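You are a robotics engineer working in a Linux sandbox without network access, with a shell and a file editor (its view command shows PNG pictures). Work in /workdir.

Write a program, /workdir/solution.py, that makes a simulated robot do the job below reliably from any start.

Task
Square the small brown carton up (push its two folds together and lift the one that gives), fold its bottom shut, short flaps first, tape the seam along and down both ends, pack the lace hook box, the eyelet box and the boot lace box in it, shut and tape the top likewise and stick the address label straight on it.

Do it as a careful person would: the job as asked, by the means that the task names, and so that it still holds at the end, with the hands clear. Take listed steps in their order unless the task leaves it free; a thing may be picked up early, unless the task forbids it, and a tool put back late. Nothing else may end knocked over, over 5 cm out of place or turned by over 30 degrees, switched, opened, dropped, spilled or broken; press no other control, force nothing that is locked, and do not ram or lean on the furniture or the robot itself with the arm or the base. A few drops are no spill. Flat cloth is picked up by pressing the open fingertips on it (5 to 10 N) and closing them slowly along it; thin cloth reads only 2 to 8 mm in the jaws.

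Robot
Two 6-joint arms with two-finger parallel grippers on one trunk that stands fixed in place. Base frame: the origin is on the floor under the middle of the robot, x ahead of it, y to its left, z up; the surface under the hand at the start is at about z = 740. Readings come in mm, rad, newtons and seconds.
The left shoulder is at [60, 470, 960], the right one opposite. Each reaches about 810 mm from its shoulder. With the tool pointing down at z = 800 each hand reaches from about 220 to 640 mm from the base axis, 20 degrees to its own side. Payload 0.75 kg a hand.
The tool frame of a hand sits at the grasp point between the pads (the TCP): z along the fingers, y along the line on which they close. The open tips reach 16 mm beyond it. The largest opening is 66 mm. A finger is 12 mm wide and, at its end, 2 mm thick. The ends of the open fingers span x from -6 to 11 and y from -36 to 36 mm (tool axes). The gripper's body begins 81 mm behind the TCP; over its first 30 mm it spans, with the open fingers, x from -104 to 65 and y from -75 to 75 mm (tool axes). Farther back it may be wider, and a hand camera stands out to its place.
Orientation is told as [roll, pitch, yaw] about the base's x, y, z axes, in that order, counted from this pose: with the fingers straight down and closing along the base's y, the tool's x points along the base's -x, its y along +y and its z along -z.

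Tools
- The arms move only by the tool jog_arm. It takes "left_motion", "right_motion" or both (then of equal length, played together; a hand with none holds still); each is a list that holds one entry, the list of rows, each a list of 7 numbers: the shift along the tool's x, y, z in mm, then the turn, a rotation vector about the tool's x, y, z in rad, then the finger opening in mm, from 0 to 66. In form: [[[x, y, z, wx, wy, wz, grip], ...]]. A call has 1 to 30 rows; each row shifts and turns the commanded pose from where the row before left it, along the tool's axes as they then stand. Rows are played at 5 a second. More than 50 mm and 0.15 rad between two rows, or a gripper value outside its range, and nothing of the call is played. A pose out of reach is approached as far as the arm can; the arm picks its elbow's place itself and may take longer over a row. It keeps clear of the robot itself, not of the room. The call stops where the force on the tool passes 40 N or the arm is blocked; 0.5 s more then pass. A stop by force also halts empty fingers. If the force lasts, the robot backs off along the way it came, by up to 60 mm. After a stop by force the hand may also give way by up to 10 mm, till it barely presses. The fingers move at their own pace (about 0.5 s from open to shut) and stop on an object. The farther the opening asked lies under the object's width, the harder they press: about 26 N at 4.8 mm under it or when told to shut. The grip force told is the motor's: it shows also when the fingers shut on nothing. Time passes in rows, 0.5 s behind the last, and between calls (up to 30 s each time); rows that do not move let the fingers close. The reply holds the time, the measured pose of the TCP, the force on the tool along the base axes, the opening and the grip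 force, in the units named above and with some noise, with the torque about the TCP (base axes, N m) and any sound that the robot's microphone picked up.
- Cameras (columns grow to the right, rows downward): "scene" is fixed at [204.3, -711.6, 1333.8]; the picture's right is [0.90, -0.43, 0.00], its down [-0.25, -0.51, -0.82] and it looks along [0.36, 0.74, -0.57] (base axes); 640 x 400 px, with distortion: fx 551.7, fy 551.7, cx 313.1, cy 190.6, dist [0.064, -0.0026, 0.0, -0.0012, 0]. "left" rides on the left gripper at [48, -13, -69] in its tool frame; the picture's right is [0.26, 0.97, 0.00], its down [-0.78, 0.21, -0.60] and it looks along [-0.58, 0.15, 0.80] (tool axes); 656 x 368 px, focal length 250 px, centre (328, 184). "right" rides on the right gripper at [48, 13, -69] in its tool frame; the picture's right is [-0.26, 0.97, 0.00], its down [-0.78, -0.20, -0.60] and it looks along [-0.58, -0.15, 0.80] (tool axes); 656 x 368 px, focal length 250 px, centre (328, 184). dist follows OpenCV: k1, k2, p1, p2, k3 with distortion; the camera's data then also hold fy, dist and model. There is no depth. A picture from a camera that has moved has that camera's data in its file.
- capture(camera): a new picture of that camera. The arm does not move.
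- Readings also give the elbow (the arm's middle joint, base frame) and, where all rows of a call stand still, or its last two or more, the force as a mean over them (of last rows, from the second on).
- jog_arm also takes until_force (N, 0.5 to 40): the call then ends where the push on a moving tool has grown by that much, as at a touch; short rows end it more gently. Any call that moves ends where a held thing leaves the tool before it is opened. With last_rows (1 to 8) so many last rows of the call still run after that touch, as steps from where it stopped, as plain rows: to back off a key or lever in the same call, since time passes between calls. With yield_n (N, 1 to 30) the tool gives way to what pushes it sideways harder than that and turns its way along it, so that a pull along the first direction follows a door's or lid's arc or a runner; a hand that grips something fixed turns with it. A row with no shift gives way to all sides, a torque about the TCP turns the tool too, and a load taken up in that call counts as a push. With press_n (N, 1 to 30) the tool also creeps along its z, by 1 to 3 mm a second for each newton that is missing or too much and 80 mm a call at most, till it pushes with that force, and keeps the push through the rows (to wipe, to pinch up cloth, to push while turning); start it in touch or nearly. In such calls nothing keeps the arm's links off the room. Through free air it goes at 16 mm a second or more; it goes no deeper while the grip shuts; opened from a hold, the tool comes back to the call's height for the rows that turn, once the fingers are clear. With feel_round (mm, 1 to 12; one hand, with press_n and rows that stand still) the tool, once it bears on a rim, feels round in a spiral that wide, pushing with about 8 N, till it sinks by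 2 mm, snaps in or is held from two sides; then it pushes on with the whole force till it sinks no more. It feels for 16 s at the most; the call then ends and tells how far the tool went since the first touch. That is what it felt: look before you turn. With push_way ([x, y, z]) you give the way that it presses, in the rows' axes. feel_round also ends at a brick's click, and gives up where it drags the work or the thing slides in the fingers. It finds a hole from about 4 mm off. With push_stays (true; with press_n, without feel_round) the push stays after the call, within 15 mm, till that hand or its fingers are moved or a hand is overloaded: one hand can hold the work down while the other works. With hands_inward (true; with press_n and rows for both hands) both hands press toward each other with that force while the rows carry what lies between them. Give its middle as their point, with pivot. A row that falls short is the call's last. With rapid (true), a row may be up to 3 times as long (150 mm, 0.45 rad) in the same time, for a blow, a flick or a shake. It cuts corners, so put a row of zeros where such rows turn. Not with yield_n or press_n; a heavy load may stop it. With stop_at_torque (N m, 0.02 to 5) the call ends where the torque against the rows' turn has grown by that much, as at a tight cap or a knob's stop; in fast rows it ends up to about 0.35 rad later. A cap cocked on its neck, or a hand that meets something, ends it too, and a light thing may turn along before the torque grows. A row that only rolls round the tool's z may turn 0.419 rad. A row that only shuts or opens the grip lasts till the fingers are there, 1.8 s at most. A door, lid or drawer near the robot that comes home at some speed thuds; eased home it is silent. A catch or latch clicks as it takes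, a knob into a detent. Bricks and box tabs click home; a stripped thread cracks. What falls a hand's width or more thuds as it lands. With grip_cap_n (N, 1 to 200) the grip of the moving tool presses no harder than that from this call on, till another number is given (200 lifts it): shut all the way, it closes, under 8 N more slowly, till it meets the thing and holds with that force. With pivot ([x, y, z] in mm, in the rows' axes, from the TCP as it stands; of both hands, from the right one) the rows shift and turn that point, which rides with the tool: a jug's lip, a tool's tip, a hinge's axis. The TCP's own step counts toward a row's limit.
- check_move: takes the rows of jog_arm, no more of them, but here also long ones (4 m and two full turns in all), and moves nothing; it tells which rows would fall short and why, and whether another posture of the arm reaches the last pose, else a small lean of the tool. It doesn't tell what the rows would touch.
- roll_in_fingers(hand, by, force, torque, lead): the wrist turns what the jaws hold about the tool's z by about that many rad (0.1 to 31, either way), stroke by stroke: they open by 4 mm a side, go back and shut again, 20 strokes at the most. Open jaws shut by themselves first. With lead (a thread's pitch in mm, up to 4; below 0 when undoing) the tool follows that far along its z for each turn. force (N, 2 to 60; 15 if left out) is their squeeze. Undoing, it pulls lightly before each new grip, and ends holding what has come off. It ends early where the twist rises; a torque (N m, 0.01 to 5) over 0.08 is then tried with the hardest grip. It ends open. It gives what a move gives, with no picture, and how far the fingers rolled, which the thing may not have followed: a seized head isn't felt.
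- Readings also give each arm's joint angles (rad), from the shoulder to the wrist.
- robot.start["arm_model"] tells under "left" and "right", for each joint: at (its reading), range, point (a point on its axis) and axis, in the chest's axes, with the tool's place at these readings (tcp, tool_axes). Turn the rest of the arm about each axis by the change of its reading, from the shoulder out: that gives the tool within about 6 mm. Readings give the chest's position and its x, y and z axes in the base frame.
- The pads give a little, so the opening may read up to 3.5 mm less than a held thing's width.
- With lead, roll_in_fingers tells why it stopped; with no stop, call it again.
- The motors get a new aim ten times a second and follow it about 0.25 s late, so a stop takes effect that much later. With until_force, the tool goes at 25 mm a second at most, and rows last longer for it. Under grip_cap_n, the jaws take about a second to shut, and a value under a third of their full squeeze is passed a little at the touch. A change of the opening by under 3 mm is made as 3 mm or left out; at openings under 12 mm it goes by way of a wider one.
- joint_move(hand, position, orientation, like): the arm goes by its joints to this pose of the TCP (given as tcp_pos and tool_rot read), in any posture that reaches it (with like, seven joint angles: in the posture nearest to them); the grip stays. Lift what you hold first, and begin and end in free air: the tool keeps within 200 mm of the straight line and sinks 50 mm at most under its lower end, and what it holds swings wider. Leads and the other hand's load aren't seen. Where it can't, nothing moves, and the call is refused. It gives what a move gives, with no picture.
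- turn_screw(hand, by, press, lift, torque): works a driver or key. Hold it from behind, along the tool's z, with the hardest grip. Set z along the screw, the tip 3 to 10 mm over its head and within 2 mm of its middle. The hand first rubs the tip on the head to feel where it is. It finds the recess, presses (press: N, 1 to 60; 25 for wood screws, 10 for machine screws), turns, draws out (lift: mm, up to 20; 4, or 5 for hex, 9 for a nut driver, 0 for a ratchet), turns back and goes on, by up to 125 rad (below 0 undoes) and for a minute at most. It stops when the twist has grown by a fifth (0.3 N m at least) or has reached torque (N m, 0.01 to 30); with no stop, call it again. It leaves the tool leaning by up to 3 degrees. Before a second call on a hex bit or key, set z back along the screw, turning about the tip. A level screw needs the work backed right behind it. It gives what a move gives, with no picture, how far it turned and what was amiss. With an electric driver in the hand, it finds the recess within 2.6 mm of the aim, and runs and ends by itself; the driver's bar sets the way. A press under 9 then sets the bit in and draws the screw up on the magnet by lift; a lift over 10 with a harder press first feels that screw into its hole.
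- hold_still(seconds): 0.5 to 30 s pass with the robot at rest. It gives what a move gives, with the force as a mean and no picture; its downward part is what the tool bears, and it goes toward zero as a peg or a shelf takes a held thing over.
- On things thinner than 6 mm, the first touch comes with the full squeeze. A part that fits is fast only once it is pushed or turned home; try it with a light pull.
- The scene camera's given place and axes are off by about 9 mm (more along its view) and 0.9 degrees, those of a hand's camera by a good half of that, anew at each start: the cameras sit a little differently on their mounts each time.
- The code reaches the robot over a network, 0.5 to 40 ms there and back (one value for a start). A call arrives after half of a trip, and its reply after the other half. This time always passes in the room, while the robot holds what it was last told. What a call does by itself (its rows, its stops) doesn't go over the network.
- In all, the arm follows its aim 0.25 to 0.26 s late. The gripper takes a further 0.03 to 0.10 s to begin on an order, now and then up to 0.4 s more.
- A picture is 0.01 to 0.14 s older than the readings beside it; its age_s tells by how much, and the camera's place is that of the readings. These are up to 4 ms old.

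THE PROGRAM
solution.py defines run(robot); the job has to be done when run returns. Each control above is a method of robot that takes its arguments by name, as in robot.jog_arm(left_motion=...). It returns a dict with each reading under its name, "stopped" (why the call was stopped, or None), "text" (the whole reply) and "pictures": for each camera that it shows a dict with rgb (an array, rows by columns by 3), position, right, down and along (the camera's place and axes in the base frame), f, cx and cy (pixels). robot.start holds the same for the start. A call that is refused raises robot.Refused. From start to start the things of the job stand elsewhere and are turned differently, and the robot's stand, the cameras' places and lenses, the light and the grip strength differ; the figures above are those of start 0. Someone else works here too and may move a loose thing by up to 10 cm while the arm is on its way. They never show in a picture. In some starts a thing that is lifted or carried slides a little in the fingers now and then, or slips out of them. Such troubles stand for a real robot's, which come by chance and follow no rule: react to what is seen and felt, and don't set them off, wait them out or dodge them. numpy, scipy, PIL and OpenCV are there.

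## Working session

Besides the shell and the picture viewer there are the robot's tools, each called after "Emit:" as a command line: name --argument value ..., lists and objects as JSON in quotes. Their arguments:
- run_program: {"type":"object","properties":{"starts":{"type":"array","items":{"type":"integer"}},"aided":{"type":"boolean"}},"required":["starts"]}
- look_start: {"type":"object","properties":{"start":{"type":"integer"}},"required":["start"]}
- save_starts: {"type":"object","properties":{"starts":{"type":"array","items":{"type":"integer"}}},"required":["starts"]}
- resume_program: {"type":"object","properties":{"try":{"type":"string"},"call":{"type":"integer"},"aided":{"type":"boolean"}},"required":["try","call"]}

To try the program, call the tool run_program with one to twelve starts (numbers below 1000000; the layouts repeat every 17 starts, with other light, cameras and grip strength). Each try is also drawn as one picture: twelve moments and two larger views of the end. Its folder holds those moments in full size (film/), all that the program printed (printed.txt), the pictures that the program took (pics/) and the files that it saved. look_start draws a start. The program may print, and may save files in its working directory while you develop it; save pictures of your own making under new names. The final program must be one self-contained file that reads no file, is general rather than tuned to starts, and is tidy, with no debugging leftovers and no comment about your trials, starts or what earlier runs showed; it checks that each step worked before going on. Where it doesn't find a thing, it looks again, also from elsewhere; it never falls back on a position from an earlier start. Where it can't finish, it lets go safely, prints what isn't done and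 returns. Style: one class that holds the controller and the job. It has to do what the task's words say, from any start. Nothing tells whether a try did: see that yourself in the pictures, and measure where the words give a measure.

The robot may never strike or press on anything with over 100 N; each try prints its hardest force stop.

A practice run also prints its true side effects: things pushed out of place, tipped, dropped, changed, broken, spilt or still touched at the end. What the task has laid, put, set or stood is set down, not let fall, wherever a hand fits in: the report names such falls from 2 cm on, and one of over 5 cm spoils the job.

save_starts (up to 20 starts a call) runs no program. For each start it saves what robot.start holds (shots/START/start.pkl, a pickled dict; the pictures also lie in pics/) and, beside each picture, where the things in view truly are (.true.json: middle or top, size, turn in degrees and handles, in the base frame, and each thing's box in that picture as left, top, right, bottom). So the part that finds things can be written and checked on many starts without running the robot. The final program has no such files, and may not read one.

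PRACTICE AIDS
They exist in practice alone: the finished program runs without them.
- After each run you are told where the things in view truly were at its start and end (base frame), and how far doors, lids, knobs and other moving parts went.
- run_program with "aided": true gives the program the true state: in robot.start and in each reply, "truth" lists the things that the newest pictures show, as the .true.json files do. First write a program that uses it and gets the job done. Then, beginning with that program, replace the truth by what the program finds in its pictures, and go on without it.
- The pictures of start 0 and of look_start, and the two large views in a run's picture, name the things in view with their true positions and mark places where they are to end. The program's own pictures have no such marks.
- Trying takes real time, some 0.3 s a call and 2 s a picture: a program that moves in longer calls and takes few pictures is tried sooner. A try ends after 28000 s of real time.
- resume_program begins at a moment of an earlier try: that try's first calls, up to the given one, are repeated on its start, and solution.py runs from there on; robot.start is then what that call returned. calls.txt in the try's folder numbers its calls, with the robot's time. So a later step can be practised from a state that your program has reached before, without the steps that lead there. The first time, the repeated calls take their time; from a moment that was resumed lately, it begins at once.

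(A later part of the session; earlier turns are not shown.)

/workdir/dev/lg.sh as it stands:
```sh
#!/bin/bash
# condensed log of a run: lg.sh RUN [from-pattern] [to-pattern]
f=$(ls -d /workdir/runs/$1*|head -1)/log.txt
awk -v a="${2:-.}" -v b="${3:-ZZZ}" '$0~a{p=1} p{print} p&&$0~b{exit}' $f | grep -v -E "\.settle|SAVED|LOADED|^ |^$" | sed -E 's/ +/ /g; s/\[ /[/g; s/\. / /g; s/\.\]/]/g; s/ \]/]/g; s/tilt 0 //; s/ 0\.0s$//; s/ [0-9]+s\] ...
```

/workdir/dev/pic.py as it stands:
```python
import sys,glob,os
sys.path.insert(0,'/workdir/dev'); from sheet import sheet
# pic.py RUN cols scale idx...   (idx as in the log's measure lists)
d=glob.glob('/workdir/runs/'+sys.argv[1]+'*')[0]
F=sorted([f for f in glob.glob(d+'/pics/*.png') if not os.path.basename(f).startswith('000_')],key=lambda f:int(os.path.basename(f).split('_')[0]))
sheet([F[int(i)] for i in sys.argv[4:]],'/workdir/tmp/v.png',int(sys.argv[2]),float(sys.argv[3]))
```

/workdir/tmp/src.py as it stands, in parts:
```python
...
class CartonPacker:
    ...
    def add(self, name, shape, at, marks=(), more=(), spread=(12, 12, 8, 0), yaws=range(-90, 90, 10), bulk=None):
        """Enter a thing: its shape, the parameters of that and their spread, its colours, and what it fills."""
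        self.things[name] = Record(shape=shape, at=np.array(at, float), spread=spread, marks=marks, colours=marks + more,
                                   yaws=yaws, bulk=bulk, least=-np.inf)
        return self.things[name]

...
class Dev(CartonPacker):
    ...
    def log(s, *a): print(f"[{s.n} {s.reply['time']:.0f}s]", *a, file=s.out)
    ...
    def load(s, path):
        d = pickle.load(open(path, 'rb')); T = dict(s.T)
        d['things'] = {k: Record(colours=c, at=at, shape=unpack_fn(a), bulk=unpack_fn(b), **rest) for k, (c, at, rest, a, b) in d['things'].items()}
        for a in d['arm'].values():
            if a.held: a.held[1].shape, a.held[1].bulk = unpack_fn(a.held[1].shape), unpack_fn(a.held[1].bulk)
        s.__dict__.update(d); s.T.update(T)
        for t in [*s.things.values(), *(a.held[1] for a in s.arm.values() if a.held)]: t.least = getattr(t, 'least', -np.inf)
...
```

```bash
cd /workdir && W=210 dev/lg.sh 090_start102 "===== tape1" "TROUBLE" | head -70
```

```text
[256] ===== tape1
[260] measure tape gun [55, 56] from [488.9 -459.9 17.5 769] to [488.5 -460.9 18.6 769] sup 0.75 sh 0.94 TRUE [494.0, -460.0, 769.0] 18.0 tilt 0
[260] choose right 180 room 50 [13 26 73 41 101 65]
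[261] choose left 0 room 56 [76 19 87 -40 31 51]
[263] .face_flaps:1294 L tip[282.5 -108.2 962.8] m[-0.7 -0.2 -0.2] F[-4 12 1] R tip[422.8 -222.1 960.3] m[0.8 2.3 -2.7] F[4 -0 5] 
[266] .shut_long_flaps:1356 L tip[306.3 -144 957.1] m[-4.3 -1.2 3] F[-9 17 2] R tip[401.2 -199.7 959.9] m[6.5 -9.7 5.2] F[17 0 2] TRUE [368.4 -158.8 861] -141.0 tilt 90 W 87.2 {leftB: 92, frontB: 28, backB: 24,
[267] .shut_long_flaps:1362 L tip[301.3 -133.3 957.3] m[-1.3 -0.6 -3.2] F[4 -15 -1] R tip[386.7 -180 942.8] m[3.5 -4.6 10.7] F[12 1 7] w50.8 g0.8 TRUE [367.5 -156.8 861] -141.0 tilt 90 W 87.3 {leftB: 92, frontB
[268] .shut_long_flaps:1362 L tip[300.3 -127.7 956.8] m[0.7 1.2 -5] F[5 -17 -2] R tip[381.8 -172.7 917.2] m[1.1 -0.5 7.5] F[2 -0 10] w50.8 g1.1 TRUE [368.6 -157.7 861] -141.0 tilt 90 W 87.4 {leftB: 92, frontB: 
[269] .shut_long_flaps:1362 L tip[324.8 -162.7 924.4] m[0.5 -2.7 12.1] F[-1 -3 10] R tip[382.9 -174.2 916] m[2.2 -2 6.2] F[-1 -3 10] w50.8 g0.8 TRUE [369.6 -158.7 861] -141.0 tilt 90 W 87.4 {leftB: 92, frontB: 
[270] .shut_long_flaps:1363 L tip[314 -184.6 921.7] m[2.5 -0.8 6.6] F[-8 13 4] TRUE [368.7 -158.6 861] -141.0 tilt 90 W 87.5 {leftB: 92, frontB: 86, backB: 90, rightB: 94}
[271] .shut_long_flaps:1364 L tip[318.9 -200.4 923.3] m[0.8 -1.6 8.2] F[-8 14 5] TRUE [368.7 -157.6 861] -141.0 tilt 90 W 87.5 {leftB: 92, frontB: 85, backB: 90, rightB: 94}
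[272] .shut_long_flaps:1365 L tip[318.6 -200 917.2] m[0.5 -1.2 2.1] F[2 -3 24] TRUE [368.7 -157.6 861] -141.0 tilt 90 W 87.5 {leftB: 92, frontB: 90, backB: 90, rightB: 94}
[276] measure carton [57, 58] from [362.3 -158.3 38.4 86.6 90 90 90 90] to [364.7 -159.6 38.8 86 90 90 90 90] sup 0.98 sh 0.92 TRUE [368.7 -157.6 861] -141.0 tilt 90 W 87.5 {leftB: 92, frontB: 90, backB: 90, ri
[276] choose right (24,) room 11 [-27 11 152 -57 -44 17]
[280] measure tape gun [59] from [488.5 -460.9 18.6 769] to [486.3 -463.1 16.6 769] sup 0.51 sh 0.93 TRUE [494.0, -460.0, 769.0] 18.0 tilt 0
[281] .fetch_gun:1405 L tip[319.1 -200.1 917.2] m[1 -1.3 2.1] F[1 1 23] R tip[419.3 -501.8 764.8] m[-2.2 -1.1 -1] F[-4 0 8] 
[285] .fetch_gun:1407 L tip[319.1 -200.1 917.2] m[1 -1.3 2.1] F[0 0 24] R tip[426.2 -500.4 754.5] m[0.8 -0.9 0.7] F[-5 1 9] 
[286] .fetch_gun:1408 L tip[319.2 -200.1 917.2] m[1.1 -1.3 2.1] F[-1 1 24] R tip[447.2 -494.2 754.3] m[0.7 -1 0.5] F[-8 -0 8] 
[287] .fetch_gun:1410 L tip[319.2 -200.1 917.2] m[1.1 -1.3 2.1] F[-0 0 24] R tip[439.7 -494 752] m[0.1 1.3 -1.8] F[7 0 -2] 
[291] .fingers:487 L tip[319.3 -200.1 917.1] m[1.2 -1.3 2] F[0 0 23] R tip[440.3 -494.7 754.9] m[0.7 0.6 1.1] F[3 -2 0] w21.7 g26.8 
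[292] .fetch_gun:1418 L tip[319.3 -200.2 917.2] m[1.2 -1.4 2.1] F[0 0 23] R tip[644.9 -467.2 833] m[0.2 1.4 1.1] F[5 -0 -15] w21.7 g26.7 ROLLER[26.3 -416.3 -80.6] turned[-1.6 0 0.3] axle[7 56.8] 
[292] choose right (78, -45) room 15 [34 16 62 31 80 79]
[296] .start_tape:1466 L tip[319.4 -200.1 917.2] m[1.3 -1.3 2.1] F[0 1 24] R tip[462.7 -80.8 871] m[-1.3 -1.3 1.5] F[-19 -15 -15] w21.7 g27.1 ROLLER[121.3 20.4 -48.7] turned[0.3 4 -1.2] axle[0.6 -4] 
[298] .roll_on_wall:1450 L tip[319.4 -200.1 917.2] m[1.3 -1.3 2.1] F[0 0 23] R tip[445.7 -95 864.8] m[0.4 -0.3 -4.3] F[26 20 4] w22.4 g27.0 ROLLER[116.5 20.5 -56] turned[1.7 3.9 3.3] axle[-1.4 -4] 
[299] .roll_on_wall:1450 L tip[319.4 -200.1 917.2] m[1.3 -1.3 2.1] F[-1 1 24] R tip[441 -99.6 867.7] m[-1.1 -2.4 -1.4] F[-18 -12 -16] w22.8 g27.0 ROLLER[114.7 19.3 -53] turned[1.1 3.9 4.6] axle[-1.5 -3.8] 
[300] .roll_on_wall:1450 L tip[319.4 -200.1 917.2] m[1.4 -1.3 2.1] F[1 0 23] R tip[440.4 -100 868.3] m[1.5 -0.2 -0.9] F[-6 -4 -10] w22.8 g26.9 ROLLER[115.9 19.7 -53] turned[1.4 4 5.2] axle[-1.4 -4] 
[301] !! jog_arm [heard: rip] [0.4 -0.4 22.3] [-0.2 -0.5 -5.2]
[301] .roll_on_wall:1450 L tip[319.4 -200.1 917.3] m[1.3 -1.3 2.2] F[0 -0 22] R tip[433.2 -103.3 868.7] m[-2.6 -1 -0.7] F[-0 -0 -5] w23.1 g27.2 ROLLER[114.5 5.6 -53.7] turned[-1.5 3.2 5.7] axle[-2.2 -3.1] TRUE 
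[302] .touch_wall:1458 L tip[319.4 -200.1 917.2] m[1.3 -1.3 2.1] F[-0 1 23] R tip[428.9 -107.1 867.8] m[-3.7 -2.2 -1.9] F[1 1 -6] w23.4 g26.9 ROLLER[115.1 -0.5 -56.4] turned[-2.2 2.9 6.2] axle[-2.4 -2.7] TRUE [
[303] !! jog_arm [heard: rip] [-0.6 -0.5 23] [26.9 20 7.5]
[303] .roll_on_wall:1450 L tip[319.4 -200.1 917.2] m[1.3 -1.3 2.1] F[-1 -0 23] R tip[427.6 -108.6 897.5] m[-5.1 -3.8 -5.1] F[27 20 8] w23.1 g27.2 ROLLER[115.7 4.1 -22.8] turned[-1.6 4.3 5.9] axle[-2.5 -3.9] 
[304] .start_tape:1472 L tip[319.4 -200.2 917.1] m[1.3 -1.4 2] F[0 0 24] R tip[455.6 -88.5 903.7] m[2.8 0.1 -1.8] F[19 15 6] w21.7 g26.5 ROLLER[128.6 2.1 -18.3] turned[-1.1 4.7 0] axle[-1.7 -4.1] 
[305] .start_tape:1472 L tip[319.4 -200.2 917.1] m[1.3 -1.4 2] F[0 1 24] R tip[456.4 -85.7 933.5] m[3.6 2.9 -1] F[16 12 5] w21.7 g27.2 ROLLER[131.9 4.3 11.5] turned[-0.7 4.6 -0.2] axle[-1.2 -4] 
[306] .start_tape:1472 L tip[319.4 -200.1 917.1] m[1.3 -1.3 2.1] F[-0 0 24] R tip[424.5 -110.9 936.4] m[3.2 3.1 1.9] F[13 9 3] w21.7 g26.5 ROLLER[91.4 8.3 15.4] turned[0.9 4.8 -0.1] axle[-2.7 -5.1] 
[307] !! jog_arm [heard: rip] [-0.6 0.4 22.7] [-7.1 -4.8 5.1]
[307] .start_tape:1472 L tip[318.7 -200.4 917] m[0.7 -1.6 1.9] F[-1 0 23] R tip[417.8 -118.4 930.6] m[6.2 3.4 8.1] F[-7 -5 5] w21.7 g27.4 ROLLER[85 5.8 10.7] turned[-0.5 4.6 0.9] axle[-1.9 -4] 
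[308] .finish_tape:1490 L tip[309 -204.5 920.6] m[-1.1 2.1 -8.5] F[-4 10 -2] R tip[417.3 -118.1 930.6] m[5.7 3.7 8.1] F[-6 -6 6] w21.7 g27.5 ROLLER[86.5 5.3 10.8] turned[-0.2 4.4 1.3] axle[-2.3 -4.1] 
[309] .finish_tape:1490 L tip[268.6 -153.8 930.5] m[0.4 -0.5 -3.6] F[9 -15 -2] R tip[417.4 -118.1 930.7] m[5.8 3.7 8.1] F[-6 -4 6] w21.7 g26.9 ROLLER[86.5 5.3 10.8] turned[-0.2 4.5 1.3] axle[-2.3 -4.1] 
[310] .finish_tape:1490 L tip[290.5 -133.9 939.9] m[0 -0.5 -0.2] F[-2 14 2] R tip[417.1 -118.3 930.5] m[5.5 3.6 8] F[-4 -3 7] w21.7 g27.2 ROLLER[86.5 5.3 10.8] turned[-0.2 4.4 1.4] axle[-2.3 -4.1] 
[311] .finish_tape:1490 L tip[330.5 -120.1 933.4] m[0.4 0.5 -1.7] F[-3 0 4] R tip[417.4 -118.5 930.5] m[5.8 3.3 8] F[-5 -4 8] w21.7 g27.2 ROLLER[86.5 5.3 10.8] turned[-0.1 4.5 1.3] axle[-2.3 -4.1] 
[312] .finish_tape:1491 L tip[331.4 -120.2 917.6] m[1.2 0.4 2.5] F[-1 -4 17] R tip[417.4 -118.5 930.4] m[5.8 3.3 7.9] F[-4 -4 6] w21.7 g27.0 ROLLER[86.5 5.3 10.8] turned[-0.1 4.5 1.3] axle[-2.3 -4.1] 
[313] !! jog_arm [heard: rip, rip, rip] [-0.5 -0.9 18] [6.3 5.1 10.3]
[313] .finish_tape:1494 L tip[331.2 -120.4 917.5] m[1.1 0.2 2.4] F[-0 -1 18] R tip[334.3 -186.2 921.5] m[4.6 1.7 4.4] F[6 5 10] w22.8 g27.3 ROLLER[-5.8 13.8 11.9] turned[0.3 5.7 5.7] axle[-1.2 -5] 
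[314] !! jog_arm [heard: rip, rip] [-0.2 -0.2 18.7] [5.2 4.9 9.8]
[314] .finish_tape:1494 L tip[331.2 -120.4 917.5] m[1.1 0.2 2.4] F[-0 -0 19] R tip[277.2 -230.4 916.8] m[3 2.1 5.6] F[5 5 10] w22.8 g26.9 ROLLER[-79.5 18.5 11.6] turned[1.1 5.9 5.6] axle[-0.8 -5] TRUE [354.7 -1
[315] .finish_tape:1495 L tip[331.3 -120.5 917.6] m[1.2 0.2 2.5] F[0 -1 18] R tip[291.1 -219 937.4] m[3 2.3 6.9] F[7 6 2] w21.7 g27.3 ROLLER[-79.2 17.8 19.1] turned[0.4 5.8 -0.3] axle[0.3 -4] 
[316] .finish_tape:1496 L tip[331.5 -120.4 917.4] m[1.3 0.2 2.3] F[-3 -0 24] ROLLER[-79.3 18.8 19.5] turned[-0 5.8 -0] axle[0.6 -4] 
[317] .round_near_edge:1480 L tip[331.4 -120.4 917.4] m[1.2 0.2 2.3] F[-1 -0 23] R tip[264.9 -239.3 936.1] m[1.3 1.8 7.6] F[6 1 2] w21.7 g27.3 ROLLER[-112.6 20.5 18.8] turned[0.2 6 -0.1] axle[0.7 -4] 
[318] .round_near_edge:1480 L tip[331.5 -120.5 917.4] m[1.3 0.1 2.3] F[-1 0 24] R tip[267.1 -238.2 921.4] m[3.5 2.9 12.9] F[-3 -7 13] w21.7 g27.1 ROLLER[-111.7 17.2 2.7] turned[0 5.4 -0.6] axle[0.4 -3] 
[319] .round_near_edge:1483 L tip[331.5 -120.5 917.5] m[1.3 0.2 2.4] F[-2 0 25] R tip[266.7 -241.2 933.3] m[3.1 -0.2 6.8] F[-5 2 -13] w21.7 g27.3 ROLLER[-113.5 16.3 15.1] turned[0.7 5.4 -0.5] axle[-0.3 -4] 
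[320] .round_near_edge:1480 L tip[331.5 -120.5 917.5] m[1.3 0.2 2.4] F[-1 0 24] R tip[256.7 -246.4 936.9] m[2.5 2.1 8.4] F[5 4 -9] w21.7 g27.5 ROLLER[-125 18.4 18.4] turned[-0.4 5.4 -0.5] axle[0.7 -3] 
[321] .round_near_edge:1480 L tip[331.4 -120.5 917.5] m[1.2 0.1 2.4] F[-1 0 24] R tip[257.4 -248.7 916.8] m[3.1 -0.2 8.3] F[5 -0 2] w21.7 g27.1 ROLLER[-126.7 15.7 -2.3] turned[0.2 5.2 -0.8] axle[0.1 -3.1] 
[322] .round_near_edge:1482 L tip[331.4 -120.5 917.5] m[1.2 0.1 2.4] F[-1 1 24] R tip[259 -245.9 902] m[3.2 1.4 7.5] F[0 -6 3] w21.7 g27.0 ROLLER[-123.2 16.5 -17.3] turned[0.3 5.2 -0.8] axle[0.1 -3.1] 
[323] .roll_on_wall:1450 L tip[331.4 -120.5 917.5] m[1.2 0.1 2.4] F[-2 0 24] R tip[272.7 -235.3 912.6] m[5.3 2.7 11.8] F[3 -3 2] w22.4 g27.4 ROLLER[-116.4 20 -17.3] turned[-0.3 6.4 -4.6] axle[1.6 -3] 
[324] .roll_on_wall:1450 L tip[331.4 -120.5 917.5] m[1.2 0.1 2.4] F[0 0 23] R tip[275.5 -233.2 915.6] m[5.9 2.9 11.9] F[6 -0 1] w22.8 g27.4 ROLLER[-116.3 18.7 -17.4] turned[-1.3 6.3 -5.9] axle[2.3 -2] 
[325] .roll_on_wall:1450 L tip[331.4 -120.5 917.5] m[1.2 0.1 2.4] F[-2 1 24] R tip[275.1 -232.4 916.7] m[3.3 2 10.1] F[3 -3 1] w22.8 g27.7 ROLLER[-115.9 19.4 -16.7] turned[-1.3 6.2 -5.8] axle[2.3 -2] 
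[326] .roll_on_wall:1450 L tip[331.4 -120.5 917.5] m[1.2 0.1 2.4] F[-0 1 25] R tip[276.3 -231 918.7] m[2.3 1.7 9.1] F[2 -2 1] w23.1 g27.1 ROLLER[-117.1 19.7 -16.9] turned[0 6 -6.9] axle[1.4 -3] 
[327] .roll_on_wall:1450 L tip[331.4 -120.5 917.5] m[1.2 0.1 2.4] F[-1 1 24] R tip[276.5 -230.7 919.7] m[0.5 0.3 7.2] F[2 -2 1] w23.4 g27.1 ROLLER[-116 20.1 -15.8] turned[0.9 5.9 -6.8] axle[0.5 -4] 
[328] .roll_on_wall:1450 L tip[331.4 -120.5 917.5] m[1.2 0.1 2.4] F[-2 1 24] R tip[278.6 -229 922.5] m[0.5 0.3 6.9] F[3 -5 0] w24.1 g27.3 ROLLER[-115.1 21.4 -16.1] turned[2.4 5.2 -7.6] axle[-2.1 -5] TRUE [356.6
[329] .roll_on_wall:1450 L tip[331.4 -120.5 917.5] m[1.2 0.1 2.4] F[-1 1 25] R tip[283.6 -226.7 929] m[3.5 1 10.2] F[3 -4 -1] w24.1 g26.6 ROLLER[-114.4 22.5 -9.3] turned[3.5 5 -7.3] axle[-3.3 -4.9] TRUE [361.5 
[330] .roll_on_wall:1450 L tip[331.4 -120.5 917.5] m[1.2 0.1 2.4] F[-2 0 24] R tip[286.9 -224.2 934.8] m[4.8 1.9 12.9] F[0 -4 -0] w24.1 g27.0 ROLLER[-115.4 23 -4.6] turned[3 4.9 -7.6] axle[-3.8 -4] TRUE [365.4 
[331] .roll_on_wall:1450 L tip[331.4 -120.5 917.5] m[1.2 0.1 2.4] F[-1 1 24] R tip[299 -220 954.3] m[15 4.6 29.2] F[6 -2 0] w23.4 g27.2 ROLLER[-100.4 17.7 15.5] turned[3.4 5.2 -7.1] axle[-2.9 -2] 
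[331] TROUBLE tape1 the tape did not stick @shut_and_tape>finish_tape>touch_wall>roll_on_wall
```

```bash
cd /workdir && ls runs/090_start102/film/ && python3 - <<'EOF'
import pickle,glob
for d in sorted(glob.glob('/workdir/runs/08[3-8]*')):
    try: S=pickle.load(open(d+'/shots.pkl','rb'))
    except Exception as e: continue
    idx=[i for i,x in enumerate(S) if x['cam']=='scene' and 'red tape gun' in x['T'] and x['T']['red tape gun']['centre'][2]>850]
    print(d,len(S),idx[:12])
EOF
```

```text
00_0s.png
01_45s.png
02_99s.png
03_215s.png
04_346s.png
05_480s.png
06_620s.png
07_725s.png
08_783s.png
09_969s.png
10_1121s.png
11_1196s.png
/workdir/runs/083_start5 0 []
/workdir/runs/084_start5 16 [0, 1, 2, 3, 4, 5, 6, 7, 8, 9]
/workdir/runs/085_start1 130 []
/workdir/runs/085_start11 64 []
/workdir/runs/085_start12 80 []
/workdir/runs/085_start8 96 []
/workdir/runs/086_start8 5 []
/workdir/runs/087_start1 14 []
/workdir/runs/088_start11 92 []
/workdir/runs/088_start12 87 []
/workdir/runs/088_start27 80 []
/workdir/runs/088_start34 129 []
/workdir/runs/088_start4 72 []
/workdir/runs/088_start8 58 []
```

```bash
cd /workdir && python3 dev/pic.py 084_start5 2 1 0 3 6 9
```

```text
(no output)
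```

View /workdir/tmp/v.png

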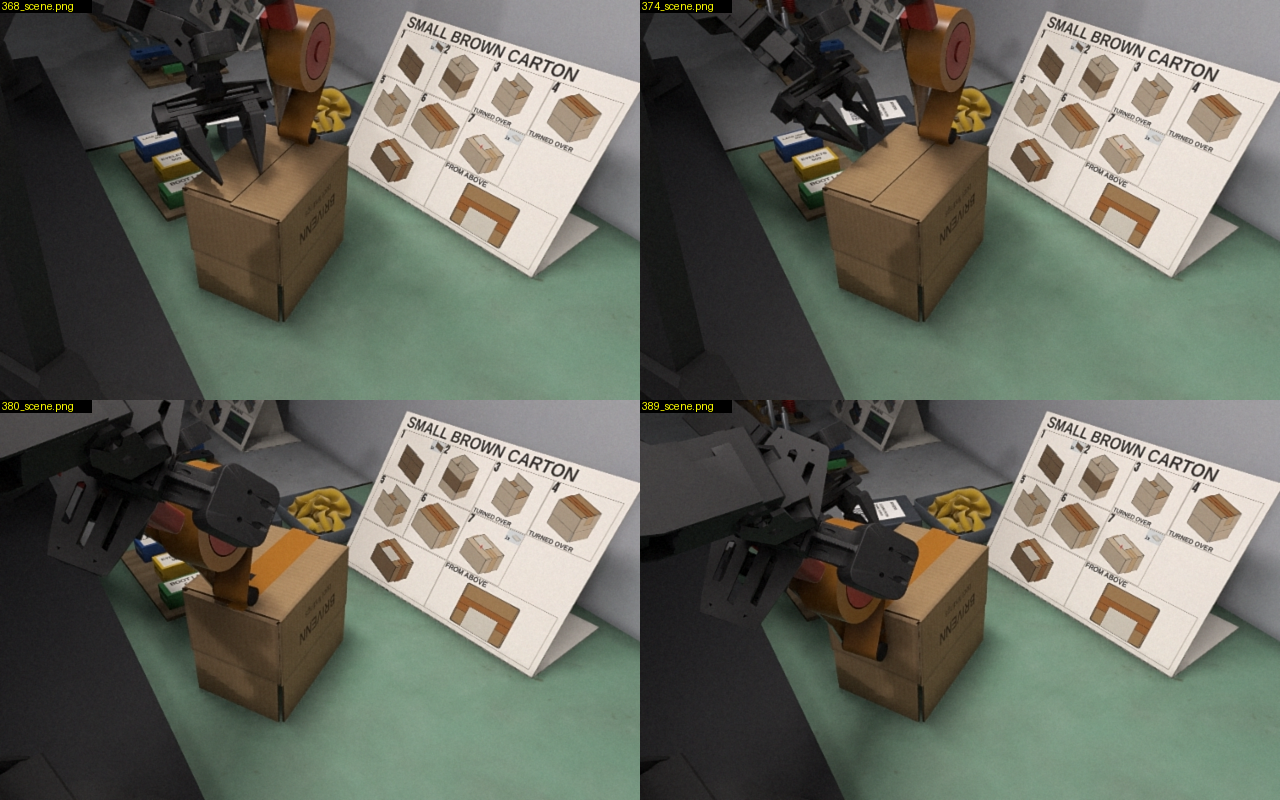

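```bash
cd /workdir && cat > dev/t18.py <<'EOF'
import sys,re,glob,numpy as np
for d in sorted(glob.glob('/workdir/runs/'+sys.argv[1]+'*')):
    out=[]; cur=None
    for l in open(d+'/log.txt'):
        m=re.search(r'^\[(\d+) .*\.(\w+):\d+ .*ROLLER\[([^]]*)\] turned\[([^]]*)\]',l)
        if 'TROUBLE tape' in l and cur is not None: cur.append('!'+l.split('TROUBLE')[1][7:28].strip())
        if 'heard' in l and cur is not None: cur.append(re.search(r'heard: ([a-z, ]*)',l).group(1).replace('rip','r').replace('snap','S').replace(', ',''))
        if not m: continue
        ro=np.array(m[3].split(),float); tu=np.array(m[4].split(),float)
        if m[2]=='fetch_gun': cur=[f'{m[1]} d{tu[1]:.0f}']; out.append(cur); seen=set()
        elif cur is not None:
            k=(m[2],ro[0]>0)
            if k not in seen and m[2] in('start_tape','round_near_edge'): cur.append(f'[{ro[1]:.0f} d{tu[1]:.0f}]'); seen.add(k)
            if m[2]=='roll_on_wall' : cur.append(f'{ro[1]:.0f}/{ro[2]:.0f}')
    for c in out: print(d[-3:],' '.join(c))
EOF
python3 dev/t18.py 090
```

```text
101 351 d-0 [0 d-0] r -1/-46 rr -4/-13 r rrr rr [-2 d-1] r -2/-24 -5/-36 !the move was stopped r S
101 678 d-0 [1 d0] r 1/-44 r r -1/-9 r rrr rr [-3 d-1] r -5/-24 rSr -6/-54 S
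102 292 d0 [20 d4] 20/-56 19/-53 20/-53 r 6/-54 r 4/-23 r rrr rr [20 d6] 20/-17 19/-17 19/-17 20/-17 20/-16 21/-16 22/-9 23/-5 18/16 !the tape did not stic rS
102 394 d1 [-117 d-36] -119/-11 -120/-8 -120/-9 -120/-10 -118/-10 -118/-8 -118/-7 !the right arm cannot
102 488 d2 [11 d2] 12/-46 r 11/-43 r -4/-15 r rrr rr [6 d2] 9/-21 r 8/-20 r r 6/-52 S thud !the move was stopped !there is no room for
103 308 d-6 !the move was stopped
103 364 d0 [-2 d0] r -4/-46 rr -11/-12 r rrr rr [-5 d-0] -2/-23 -3/-24 r -4/-23 r -7/-52 S
103 682 d-1 [-5 d-0] r -0/-46 r -4/-11 r rrr rr [-12 d-1] -11/-22 -12/-22 r -13/-22 -16/-53 -15/-54 -18/-54 -19/-54 -22/-52 -22/-51 !the tape did not stic S
104 298 d0 [-1 d0] r 0/-42 rr -8/-12 r rrr rr [-11 d-1] -3/-26 r -3/-25 r -5/-56 S
104 645 d0 [1 d1] r 1/-42 r r -0/-9 r rrr rr [-6 d0] r -5/-26 rSr -8/-56 S
105 306 d-0 [1 d-0] r -4/-48 rr -12/-16 r rrr rr [-5 d-1] -7/-16 -5/-15 r -4/-14 r -9/-44 S
107 286 d-0 [-2 d-0] r -1/-44 r -18/-13 -18/-8 -20/-8 -20/-10 -20/-10 -20/-10 !the tape did not stic S
107 381 d1 [1 d0] r 3/-46 r -10/-14 r
109 286 d-0 [-12 d-4] -9/-45 -10/-41 -11/-42 -10/-40 r -10/-42 r -14/-16 r rrr rrr [0 d-1] r 5/-31 r 7/-54 S
111 284 d1 [-4 d1] r -1/-47 r rr -6/-18 r rrr rr [-4 d-0] -5/-23 -4/-25 r -5/-24 r -5/-55 S
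111 654 d1 [11 d3] r 12/-50 rr 9/-15 S [21 d5] 22/-32 22/-33 23/-31 24/-31 23/-30 22/-24 22/-22 23/-15 21/-11 !the tape did not stic !there is no room for !there is no room for !there is no room for
113 328 d1 [3 d1] r 1/-46 r r -11/-15 r rrr rr [1 d0] 2/-18 1/-18 r -0/-17 r -4/-48 S !there is no room for !there is no room for !there is no room for !there is no room for
115 365 d0 [6 d1] r 3/-41 rr -12/-11 r rrrr rr [3 d0] 2/-11 3/-11 r 4/-12 r 2/-42 S !the move was stopped !the long flaps are no !the long flaps are no !the long flaps are no !the long flaps are no
116 287 d0 [-4 d-1] r -1/-46 r rr -4/-14 r rrr rr [0 d-1] -1/-21 1/-21 r -0/-22 r -2/-52 S
116 613 d1 [5 d1] r 6/-44 rr 3/-10 r rrr rr [-1 d-0] 1/-23 r -2/-24 r -6/-52 SrSrSrS
117 329 d0 [5 d1] r 4/-42 r rr -7/-9 r rrr rr [6 d-0] 5/-24 4/-24 r 5/-25 r -1/-54 S
117 702 d1 [3 d1] r 5/-36 r -6/2 r rrr rr [-2 d-1] -3/-26 -6/-26 -4/-26 r -5/-27 rSr -12/-59 S
```

```bash
cd /workdir && W=330 dev/lg.sh 090_start107 "choose right .78" "TROUBLE" | sed -E 's/L tip[^R]*R tip/R/; s/\{.*//' | head -24;  W=330 dev/lg.sh 090_start113 "choose right .7[0-9], -" "finish_tape" | sed -E 's/L tip[^R]*R tip/R/; s/\{.*//' | head -14; grep -h "measure carton" runs/090_start107/log.txt | tail -8 | cut -c1-250
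```

```text
[286] choose right (78, -45) room 10 [31 13 66 30 78 80]
[290] !! jog_arm [right hand out of reach, approached as far as the arm can: row 2 (row 2: joint 4 at its end (1 is at the shoulder); short by 20.0 mm and 0.087 rad)] [1.1 0 22.5] [-6.3 -4.2 -10.8]
[295] .start_tape:1466 R[473.8 -103 871.2] m[1.2 0.2 1.7] F[-19 -12 -14] w21.6 g32.9 ROLLER[126.7 -2.2 -38.5] turned[0.1 -0.3 -0] axle[-0.2 0.3] 
[297] !! jog_arm [heard: rip] [-0.3 1 22.4] [24.3 15.5 2.3]
[297] .roll_on_wall:1450 R[454.3 -117.8 865.3] m[1.5 -0.8 -3.8] F[24 16 2] w22.1 g32.4 ROLLER[115.8 -1.3 -44.5] turned[2.2 -0.1 3.5] axle[-2.2 -0] TRUE [371.4 -179.6 861] -145.0 tilt 90 W 87.3 
[298] !! jog_arm [heard: rip] [-0.2 0 23.5] [-11.7 -7.3 -14.2]
[298] .touch_wall:1458 R[443.8 -122.8 870] m[0.9 1.2 0.6] F[-12 -7 -14] w23.0 g32.8 ROLLER[116.4 -3.4 -41.6] turned[-1.7 -0.7 6.6] axle[1.5 0.9] TRUE [371.4 -179.6 862] -145.0 tilt 90 W 87.3 
[299] .roll_on_wall:1450 R[438.3 -125.5 897.4] m[-4.7 -1.6 -5.4] F[24 17 6] w23.0 g33.0 ROLLER[114.5 -17.7 -12.6] turned[-1.7 -0.8 6.7] axle[-3 1] TRUE [363.5 -176.8 862] -141.0 tilt 90 W 87.3 
[300] .roll_on_wall:1450 R[438.1 -126.3 902.6] m[-1.6 -0.1 -0.1] F[-12 -6 -14] w23.0 g32.9 ROLLER[113.1 -18 -7.6] turned[-0.4 -0.9 6.5] axle[-3.8 0.8] 
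[301] .roll_on_wall:1450 R[433.9 -128.5 903.3] m[-2.5 0 0.7] F[-9 -5 -15] w23.5 g32.9 ROLLER[112.5 -20.2 -7.5] turned[-3.6 -1.3 7.2] axle[-1.2 1.8] TRUE [362.5 -177.8 863] -141.0 tilt 90 W 87.3 
[302] .roll_on_wall:1450 R[423.1 -133.9 901] m[-9.9 -3 -1.5] F[-7 -3 -11] w23.5 g33.6 ROLLER[114.6 -19.6 -10] turned[-2.2 -1.3 7.3] axle[-3.3 1.1] TRUE [350.5 -183.8 862] -141.0 tilt 90 W 87.3 
[303] .roll_on_wall:1450 R[422.7 -134.5 901.9] m[-7 -1.4 -0.7] F[-12 -5 -18] w23.5 g33.2 ROLLER[113.7 -20 -9.8] turned[-1.4 -1.2 7] axle[-3.4 0.9] TRUE [349.5 -183.8 862] -141.0 tilt 90 W 87.3 
[304] .roll_on_wall:1450 R[411.7 -141.4 901.7] m[-14.7 -6 -1] F[-9 -5 -13] w23.8 g32.7 ROLLER[113.5 -19.6 -10] turned[-2.8 -1.3 7.2] axle[-3.3 1.1] TRUE [340.4 -191.8 861] -141.0 tilt 90 W 87.2 
[304] TROUBLE tape1 the tape did not stick @shut_and_tape>start_tape>roll_on_wall
[328] choose right (75, -45) room 11 [32 18 59 33 84 74]
[332] !! jog_arm [right hand out of reach, approached as far as the arm can: row 2 (row 2: joint 4 at its end (1 is at the shoulder); short by 14.0 mm and 0.07 rad)] [-0.2 0.8 22.5] [-7 -6.9 -11.8]
[337] .start_tape:1466 R[462.5 -81 869.4] m[0.1 -0.3 -0.1] F[-19 -12 -14] w21.8 g24.9 ROLLER[124.3 2.7 -43.2] turned[-1 0.7 -0.5] axle[1.2 -0.2] 
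[340] !! jog_arm [heard: rip] [0.4 0.5 22.2] [18 13.1 0.9]
[340] .roll_on_wall:1450 R[447.7 -100.3 866.3] m[2.7 -2.9 -2.2] F[18 13 1] w22.3 g24.2 ROLLER[116.9 1.3 -46.3] turned[1.6 0.9 3.9] axle[-2 -1.1] 
[341] !! jog_arm [heard: rip] [-1 1.3 24.2] [-6.1 -2.2 -8.5]
[341] .touch_wall:1458 R[439.2 -107.8 869.4] m[3 -1.9 1.3] F[-6 -2 -8] w23.5 g24.1 ROLLER[113.5 -2.2 -44.1] turned[-0.9 0.2 5.9] axle[-0.2 0.1] TRUE [376.4 -167.8 862] -136.0 tilt 90 W 87.3 
[342] !! jog_arm [heard: rip] [-0.4 0.9 23.6] [24.4 18.1 4.5]
[342] .roll_on_wall:1450 R[434.5 -110.6 896.8] m[-2 -4.9 -4.8] F[24 18 4] w23.5 g24.6 ROLLER[114 -10.6 -14.7] turned[-3.9 -0 6.6] axle[0.7 1] TRUE [372.3 -168.2 862] -134.0 tilt 90 W 87.3 
[343] .start_tape:1472 R[454.9 -88.8 904.1] m[1.8 0.8 -1.4] F[18 12 4] w21.8 g24.1 ROLLER[118.8 -8.8 -10.7] turned[-1.3 0.2 0.1] axle[-1 0] TRUE [372.3 -167.2 861] -134.0 tilt 90 W 87.3 
[344] .start_tape:1472 R[455.5 -87.7 934] m[2.4 1.9 -0.5] F[16 11 5] w21.8 g24.6 ROLLER[121.5 -6.2 19.3] turned[0.8 0.3 0.5] axle[-3 -1] 
[345] .start_tape:1472 R[427.6 -115.4 934.2] m[3.6 2.3 -0.3] F[14 10 3] w21.8 g23.4 ROLLER[82.3 -6.7 20] turned[-0.9 0.3 0.6] axle[-1.4 -0.1] 
[346] !! jog_arm [heard: rip] [-2.4 -1.3 23.1] [-7.7 -3.6 -0.8]
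[346] .start_tape:1472 R[419.5 -125.4 922.7] m[4.6 0.9 0.2] F[-8 -4 -1] w22.1 g23.9 ROLLER[77.4 -7.8 10.6] turned[-0.4 0.2 2.7] axle[-1.8 0] 
[181 380s]   measure carton [40, 41, 42] from [ 352.3 -182.8   92.7   84.3   -2.8   50.    -0.6   50. ] to [ 346.4 -183.6   98.7   87.4   -6.7   39.1   -0.4   37.3] sup 0.89 sh 0.97 TRUE [ 350.5 -185.5  861. ] -82.0 tilt 90 W 86.3 {'leftB': 39, 'back
[204 436s]   measure carton [43, 44] from [ 346.4 -183.6   98.7   87.4   -6.7   90.    -0.4   37.3] to [ 354.4 -187.2   99.    88.9   -5.4   90.    -2.4   47.3] sup 0.88 sh 0.99 TRUE [ 356.2 -191.2  861. ] -81.0 tilt 90 W 88.0 {'leftB': 91, 'backB': 
[228 498s]   measure carton [45, 46, 47] from [ 354.4 -187.2   99.    88.9   -5.4   90.    -2.4   90. ] to [ 350.9 -182.7   99.7   87.8   -5.8   75.1   -0.6   90. ] sup 0.89 sh 0.98 TRUE [ 354.3 -185.2  861. ] -81.0 tilt 90 W 87.2 {'leftB': 91, 'back
[231 503s]   measure carton [48] from [ 350.9 -182.7   99.7   87.8   -5.8   75.1   -0.6   90. ] to [ 350.2 -181.6   99.5   86.8   -5.9   90.1  -15.6   77.2] sup 0.93 sh 1.00 TRUE [ 354.3 -185.2  861. ] -81.0 tilt 90 W 87.2 {'leftB': 91, 'backB': -6, 
[254 538s]   measure carton [49, 50, 51] from [ 369.  -180.    35.    86.8   -5.9   90.1  -15.6   77.2] to [ 370.4 -179.4   34.5   87.9   -3.4   90.1   -0.3   75.6] sup 0.91 sh 0.98 TRUE [ 372.4 -181.   861. ] -144.0 tilt 90 W 87.2 {'leftB': 91, 'bac
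[273 576s]   measure carton [54, 55] from [ 370.4 -179.4   34.5   87.9   90.    90.    90.    90. ] to [ 368.1 -176.2   34.9   86.1   90.    90.    90.    90. ] sup 0.92 sh 0.98 TRUE [ 371.4 -179.6  861. ] -145.0 tilt 90 W 87.3 {'leftB': 91, 'frontB'
[346 694s]   measure carton [57, 58, 59] from [ 368.1 -176.2   34.9   86.1   90.    90.    90.    90. ] to [ 337.  -182.9   41.5   86.5   53.3   90.    55.    88.1] sup 0.94 sh 0.98 TRUE [ 340.5 -186.3  861. ] -139.0 tilt 90 W 87.3 {'leftB': 91, 'fro
[367 733s]   measure carton [62, 63] from [ 337.  -182.9   41.5   86.5   90.    90.    90.    90. ] to [ 337.9 -182.9   41.8   86.3   90.    90.    90.    90. ] sup 0.97 sh 0.99 TRUE [ 340.7 -185.1  861. ] -139.0 tilt 90 W 87.5 {'leftB': 91, 'frontB'
```

```bash
cd /workdir && grep -h "out of reach" runs/090_*/log.txt | grep '!!' | sed -E 's/.*(left|right) hand out of reach, approached as far as the arm can://' | cut -c1-130 | sed -E 's/[0-9.]+ (mm|rad)/N/g; s/rows? [0-9, -]+//g' | sort | uniq -c; grep -B3 -A1 "TROUBLE tape1" runs/090_start101/log.txt | cut -c1-330; grep -B3 "TROUBLE tape1" runs/090_start115/log.txt | cut -c1-330; for r in 111 113; do grep -B4 -m1 "no room for" runs/090_start$r/log.txt | cut -c1-420; done; grep -B3 -m1 "TROUBLE turn" runs/090_start109/log.txt | cut -c1-330;  grep -B2 -m1 "TROUBLE pack2" runs/090_start105/log.txt | cut -c1-330
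```

```text
      1  (: joint 4 at its end (1 is at the shoulder); short by N and N)'] [  7.7 -19.1   0.3] [-1.3  0.3 -1.1]
      1  (: joint 4 at its end (1 is at the shoulder); short by N and N)'] [ 0.4 -0.7 23.1] [ -7.2  -7.7 -10.5]
      1  (: joint 4 at its end (1 is at the shoulder); short by N and N)'] [ 0.8 -0.9 22.4] [ -7.1  -6.6 -10.9]
      1  (: joint 4 at its end (1 is at the shoulder); short by N and N)'] [ 0.9  1.2 23.4] [ -7.4  -5.  -11.2]
      1  (: joint 4 at its end (1 is at the shoulder); short by N and N)'] [ 1.   1.6 24.3] [1.9 0.9 2. ]
      1  (: joint 4 at its end (1 is at the shoulder); short by N and N)'] [ 1.1  0.  22.5] [ -6.3  -4.2 -10.8]
      1  (: joint 4 at its end (1 is at the shoulder); short by N and N)'] [-0.2  0.8 22.5] [ -7.   -6.9 -11.8]
      1  (: joint 4 at its end (1 is at the shoulder); short by N and N)'] [-0.2  1.1 22.4] [-6.9 -4.1 -9.6]
      1  (: joint 4 at its end (1 is at the shoulder); short by N and N)'] [-0.5 -0.3 23.6] [ 5.9 -0.6 -6.6]
      1  (: joint 4 at its end (1 is at the shoulder); short by N and N)'] [-1.5  1.9 23.4] [  3.4  -0.6 -13.3]
      1  (: joint 4 at its end (1 is at the shoulder); short by N and N)'] [-1.6  1.6  1.6] [-1.3 -0.2 -0.5]
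      1  (: joint 4 at its end (1 is at the shoulder); short by N and N)'] [10.7 -9.6  1.6] [-1.4  1.9 -0.3]
      1  (: joint 4, 6 at its end (1 is at the shoulder); short by N and N)'] [ 0.3  1.1 24.4] [12.  -0.3 -4.6]
      1  (: joint 5 at its end (1 is at the shoulder); short by N and N)', 'heard: rip'] [-0.4 -3.1 24.5] [  3.4   
      1  (: joint 6 at its end (1 is at the shoulder); short by N and N)'] [-0.2  2.  21.4] [  5.    3.7 -11.2]
      1  (: joint 6 at its end (1 is at the shoulder); short by N and N)'] [-0.5  1.9 25.2] [  2.8   2.7 -12.3]
      1  (: joint 6 at its end (1 is at the shoulder); short by N and N)'] [-2.1  1.3 23.1] [  2.4   1.6 -11.3]
      1  (: the arm can't take that pose from this posture; short by N and N)"] [ 0.3  0.1 22.6] [  0.7  -0.6 -10
      1  (: the arm can't take that pose from this posture; short by N and N)"] [ 0.7 -1.5 23.6] [  1.   -5.1 -12.
      1  (: the arm can't take that pose from this posture; short by N and N)"] [ 0.8 -2.1 -4.4] [-0.5 -0.9  2.2]
      1  (: the arm can't take that pose from this posture; short by N and N)"] [ 1.5 -1.8 -4.8] [ 0.6 -1.1  3.1]
      1  (: the arm can't take that pose from this posture; short by N and N)"] [ 10.  -11.4  -1.6] [1.7 0.7 0.9]
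      1  (: the arm can't take that pose from this posture; short by N and N)"] [-0.4  0.5 24.4] [ 4.4 -1.7 -1.8]
      1  (: the arm can't take that pose from this posture; short by N and N)"] [-0.4  0.6 24.7] [ 0.3 -1.9  0.8]
      1  (: the arm can't take that pose from this posture; short by N and N)"] [-0.6 -0.3 22.6] [-1.7 -2.3  2.
      1  (: the arm would meet the robot's body; short by N and N)"] [ 0.1 -5.4 24.7] [-0.5 -0.9  3.6]
      1  (: the arm would meet the robot's body; short by N and N)"] [ 1.3 -0.6 -0.5] [-0.8  0.6 -8. ]
      1  (: the arm would meet the robot's body; short by N and N)"] [ 1.5 -0.2  0. ] [2.  1.6 2.6]
      1  (: the arm would meet the robot's body; short by N and N)"] [ 1.5 -0.6 -0.8] [1.5 1.  3.2]
      1  (: the arm would meet the robot's body; short by N and N)"] [ 1.6 -5.5 -1.5] [ -0.8   1.6 -14.8]
      1  (: the arm would meet the robot's body; short by N and N)"] [ 2.3  0.4 -0.4] [0.7 0.2 5.9]
      1  (: the arm would meet the robot's body; short by N and N)"] [ 4.4 -1.4 -0.8] [0.5 0.3 4. ]
      1  (: the arm would meet the robot's body; short by N and N)"] [ 5.6 -1.2 -0.4] [2.1 0.4 4.5]
      1  (: the arm would meet the robot's body; short by N and N)"] [ 6.7 -1.1  1. ] [0.5 0.2 3.5]
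      1  (: the arm would meet the robot's body; short by N and N)"] [ 7.2 -0.2  1.2] [ 0.5 -0.9  3.6]
      1  (: the arm would meet the robot's body; short by N and N)"] [-0.1 -0.6  0.7] [ 0.8 -0.3 -8. ]
      1  (: the arm would meet the robot's body; short by N and N)"] [0.9 0.3 0.5] [2.  0.2 4.7]
      1  (: the arm would meet the robot's body; short by N and N)"] [1.6 0.3 0.2] [ 0.8 -0.7  4.4]
      1  (: the arm would meet the robot's body; short by N and N)"] [1.7 0.3 1.6] [1.  1.3 4.8]
[377 768s]    .touch_wall:1458  L tip[344.6 -147.1 917.3] m[0.2 0.6 2.2] F[0 -6 26] R tip[284.7 -241  911.7] m[0.7 3.7 2.6] F[-0 -0 2] w23.5 g33.4 ROLLER[-118.2  -1.8 -27 ] turned[2.5 -1.7 -8.1] axle[-1.7 -1 ] 
[378 769s]   !! jog_arm ["right hand out of reach, approached as far as the arm can: row 4 (row 4: the arm would meet the robot's body; short by 3.0 mm and 0.0 rad)"] [ 0.1 -5.4 24.7] [-0.5 -0.9  3.6]
[378 769s]    .roll_on_wall:1450  L tip[344.6 -147.1 917.3] m[0.2 0.6 2.2] F[0 -5 25] R tip[287.1 -244  902.3] m[0 0 0] F[-0 -1 4] w23.5 g33.1 ROLLER[-116  -5.1 -36.3] turned[2.8 -1.6 -7.6] axle[-2.2 -1.1] 
[378 769s] TROUBLE tape1 the move was stopped (out of reach) @shut_and_tape>finish_tape>roll_on_wall>roll>move
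[379 771s]   !! jog_arm ['right hand out of reach, approached as far as the arm can: row 6 (row 6: joint 5 at its end (1 is at the shoulder); short by 19.0 mm and 0.0 rad)', 'heard: rip'] [-0.4 -3.1 24.5] [  3.4   5.3 -17. ]
[413 810s]    .fingers:487  R tip[384.3 -501.9 754.4] m[0.8 -0.6 -0 ] F[-1 -2 -11] 
[414 811s]   !! jog_arm ["right hand out of reach, approached as far as the arm can: row 2 (row 2: the arm would meet the robot's body; short by 7.0 mm and 0.0 rad)"] [ 1.6 -5.5 -1.5] [ -0.8   1.6 -14.8]
[414 811s]    .return_gun:1516  R tip[377.6 -500.2 758.4] m[0 0 0] F[-1  2 -15] 
[414 811s] TROUBLE tape1 the move was stopped (out of reach) @shut_and_tape>return_gun>move
[726 1415s] ===== tape2
[730 1422s]   measure tape gun [101, 102] from [ 505.4 -552.6  -21.4  769. ] to [ 519.1 -558.3  -20.6  769. ] sup 0.73 sh 0.94 TRUE [519.0, -559.0, 769.0] -22.0 tilt 0
[730 1422s]   WHY ['leaflet#3/s29@1/9', 'leaflet#3/s9@0/9']
[730 1422s]   choose right 0 room -11 [  18.   48.   46.   36.  114. -124.] 0.0s
[730 1422s] TROUBLE tape2 there is no room for the right hand @shut_and_tape>hold_shut>shut_long_flaps>face_flaps>prepare
[641 1312s] ===== tape2
[645 1318s]   measure tape gun [93, 94] from [ 449.1 -428.1    0.7  769. ] to [ 458.6 -434.2   -1.8  769. ] sup 0.71 sh 0.95 TRUE [462.0, -434.0, 769.0] -3.0 tilt 0
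[645 1318s]   WHY ['leaflet#3/s29@0/9', 'leaflet#3/s9@0/9']
[645 1318s]   choose right 0 room -6 [  15.   45.   53.   37.  109. -123.] 0.0s
[645 1318s] TROUBLE tape2 there is no room for the right hand @shut_and_tape>hold_shut>shut_long_flaps>face_flaps>prepare
[357 740s]   measure carton [60, 61, 62] from [ 370.8 -142.    42.9   87.8   90.    90.    90.    90. ] to [ 375.  -139.4   47.2   88.8   87.6   84.7   83.8   88.4] sup 0.88 sh 0.98 TRUE [ 367.4 -144.1  861. ] -134.0 tilt 90 W 88.6 {'leftB': 92, 'frontB': 90, 'backB': 90, 'rightB': 91}
[358 742s] SAVED /workdir/tmp/ck/741.9_3720_-4753_tape1 call 358
[358 742s] ===== turn
[358 742s] TROUBLE turn there is no free place for the carton @turn_over>free_spot
[590 1123s]    .pack:1711  R tip[340.1 -179.6 958.6] m[1.4 1.2 3.3] F[-1 -1 -7] 
[592 1126s]   measure boot lace box [88] from [ 357.1 -194.9  142.4  783. ] to [ 361.7 -189.5  145.4  783. ] sup 0.24 sh 0.67 TRUE [359.0, -187.0, 795.0] -125.0 tilt 1
[592 1126s] TROUBLE pack2 the boot lace box is not in the carton @pack
```

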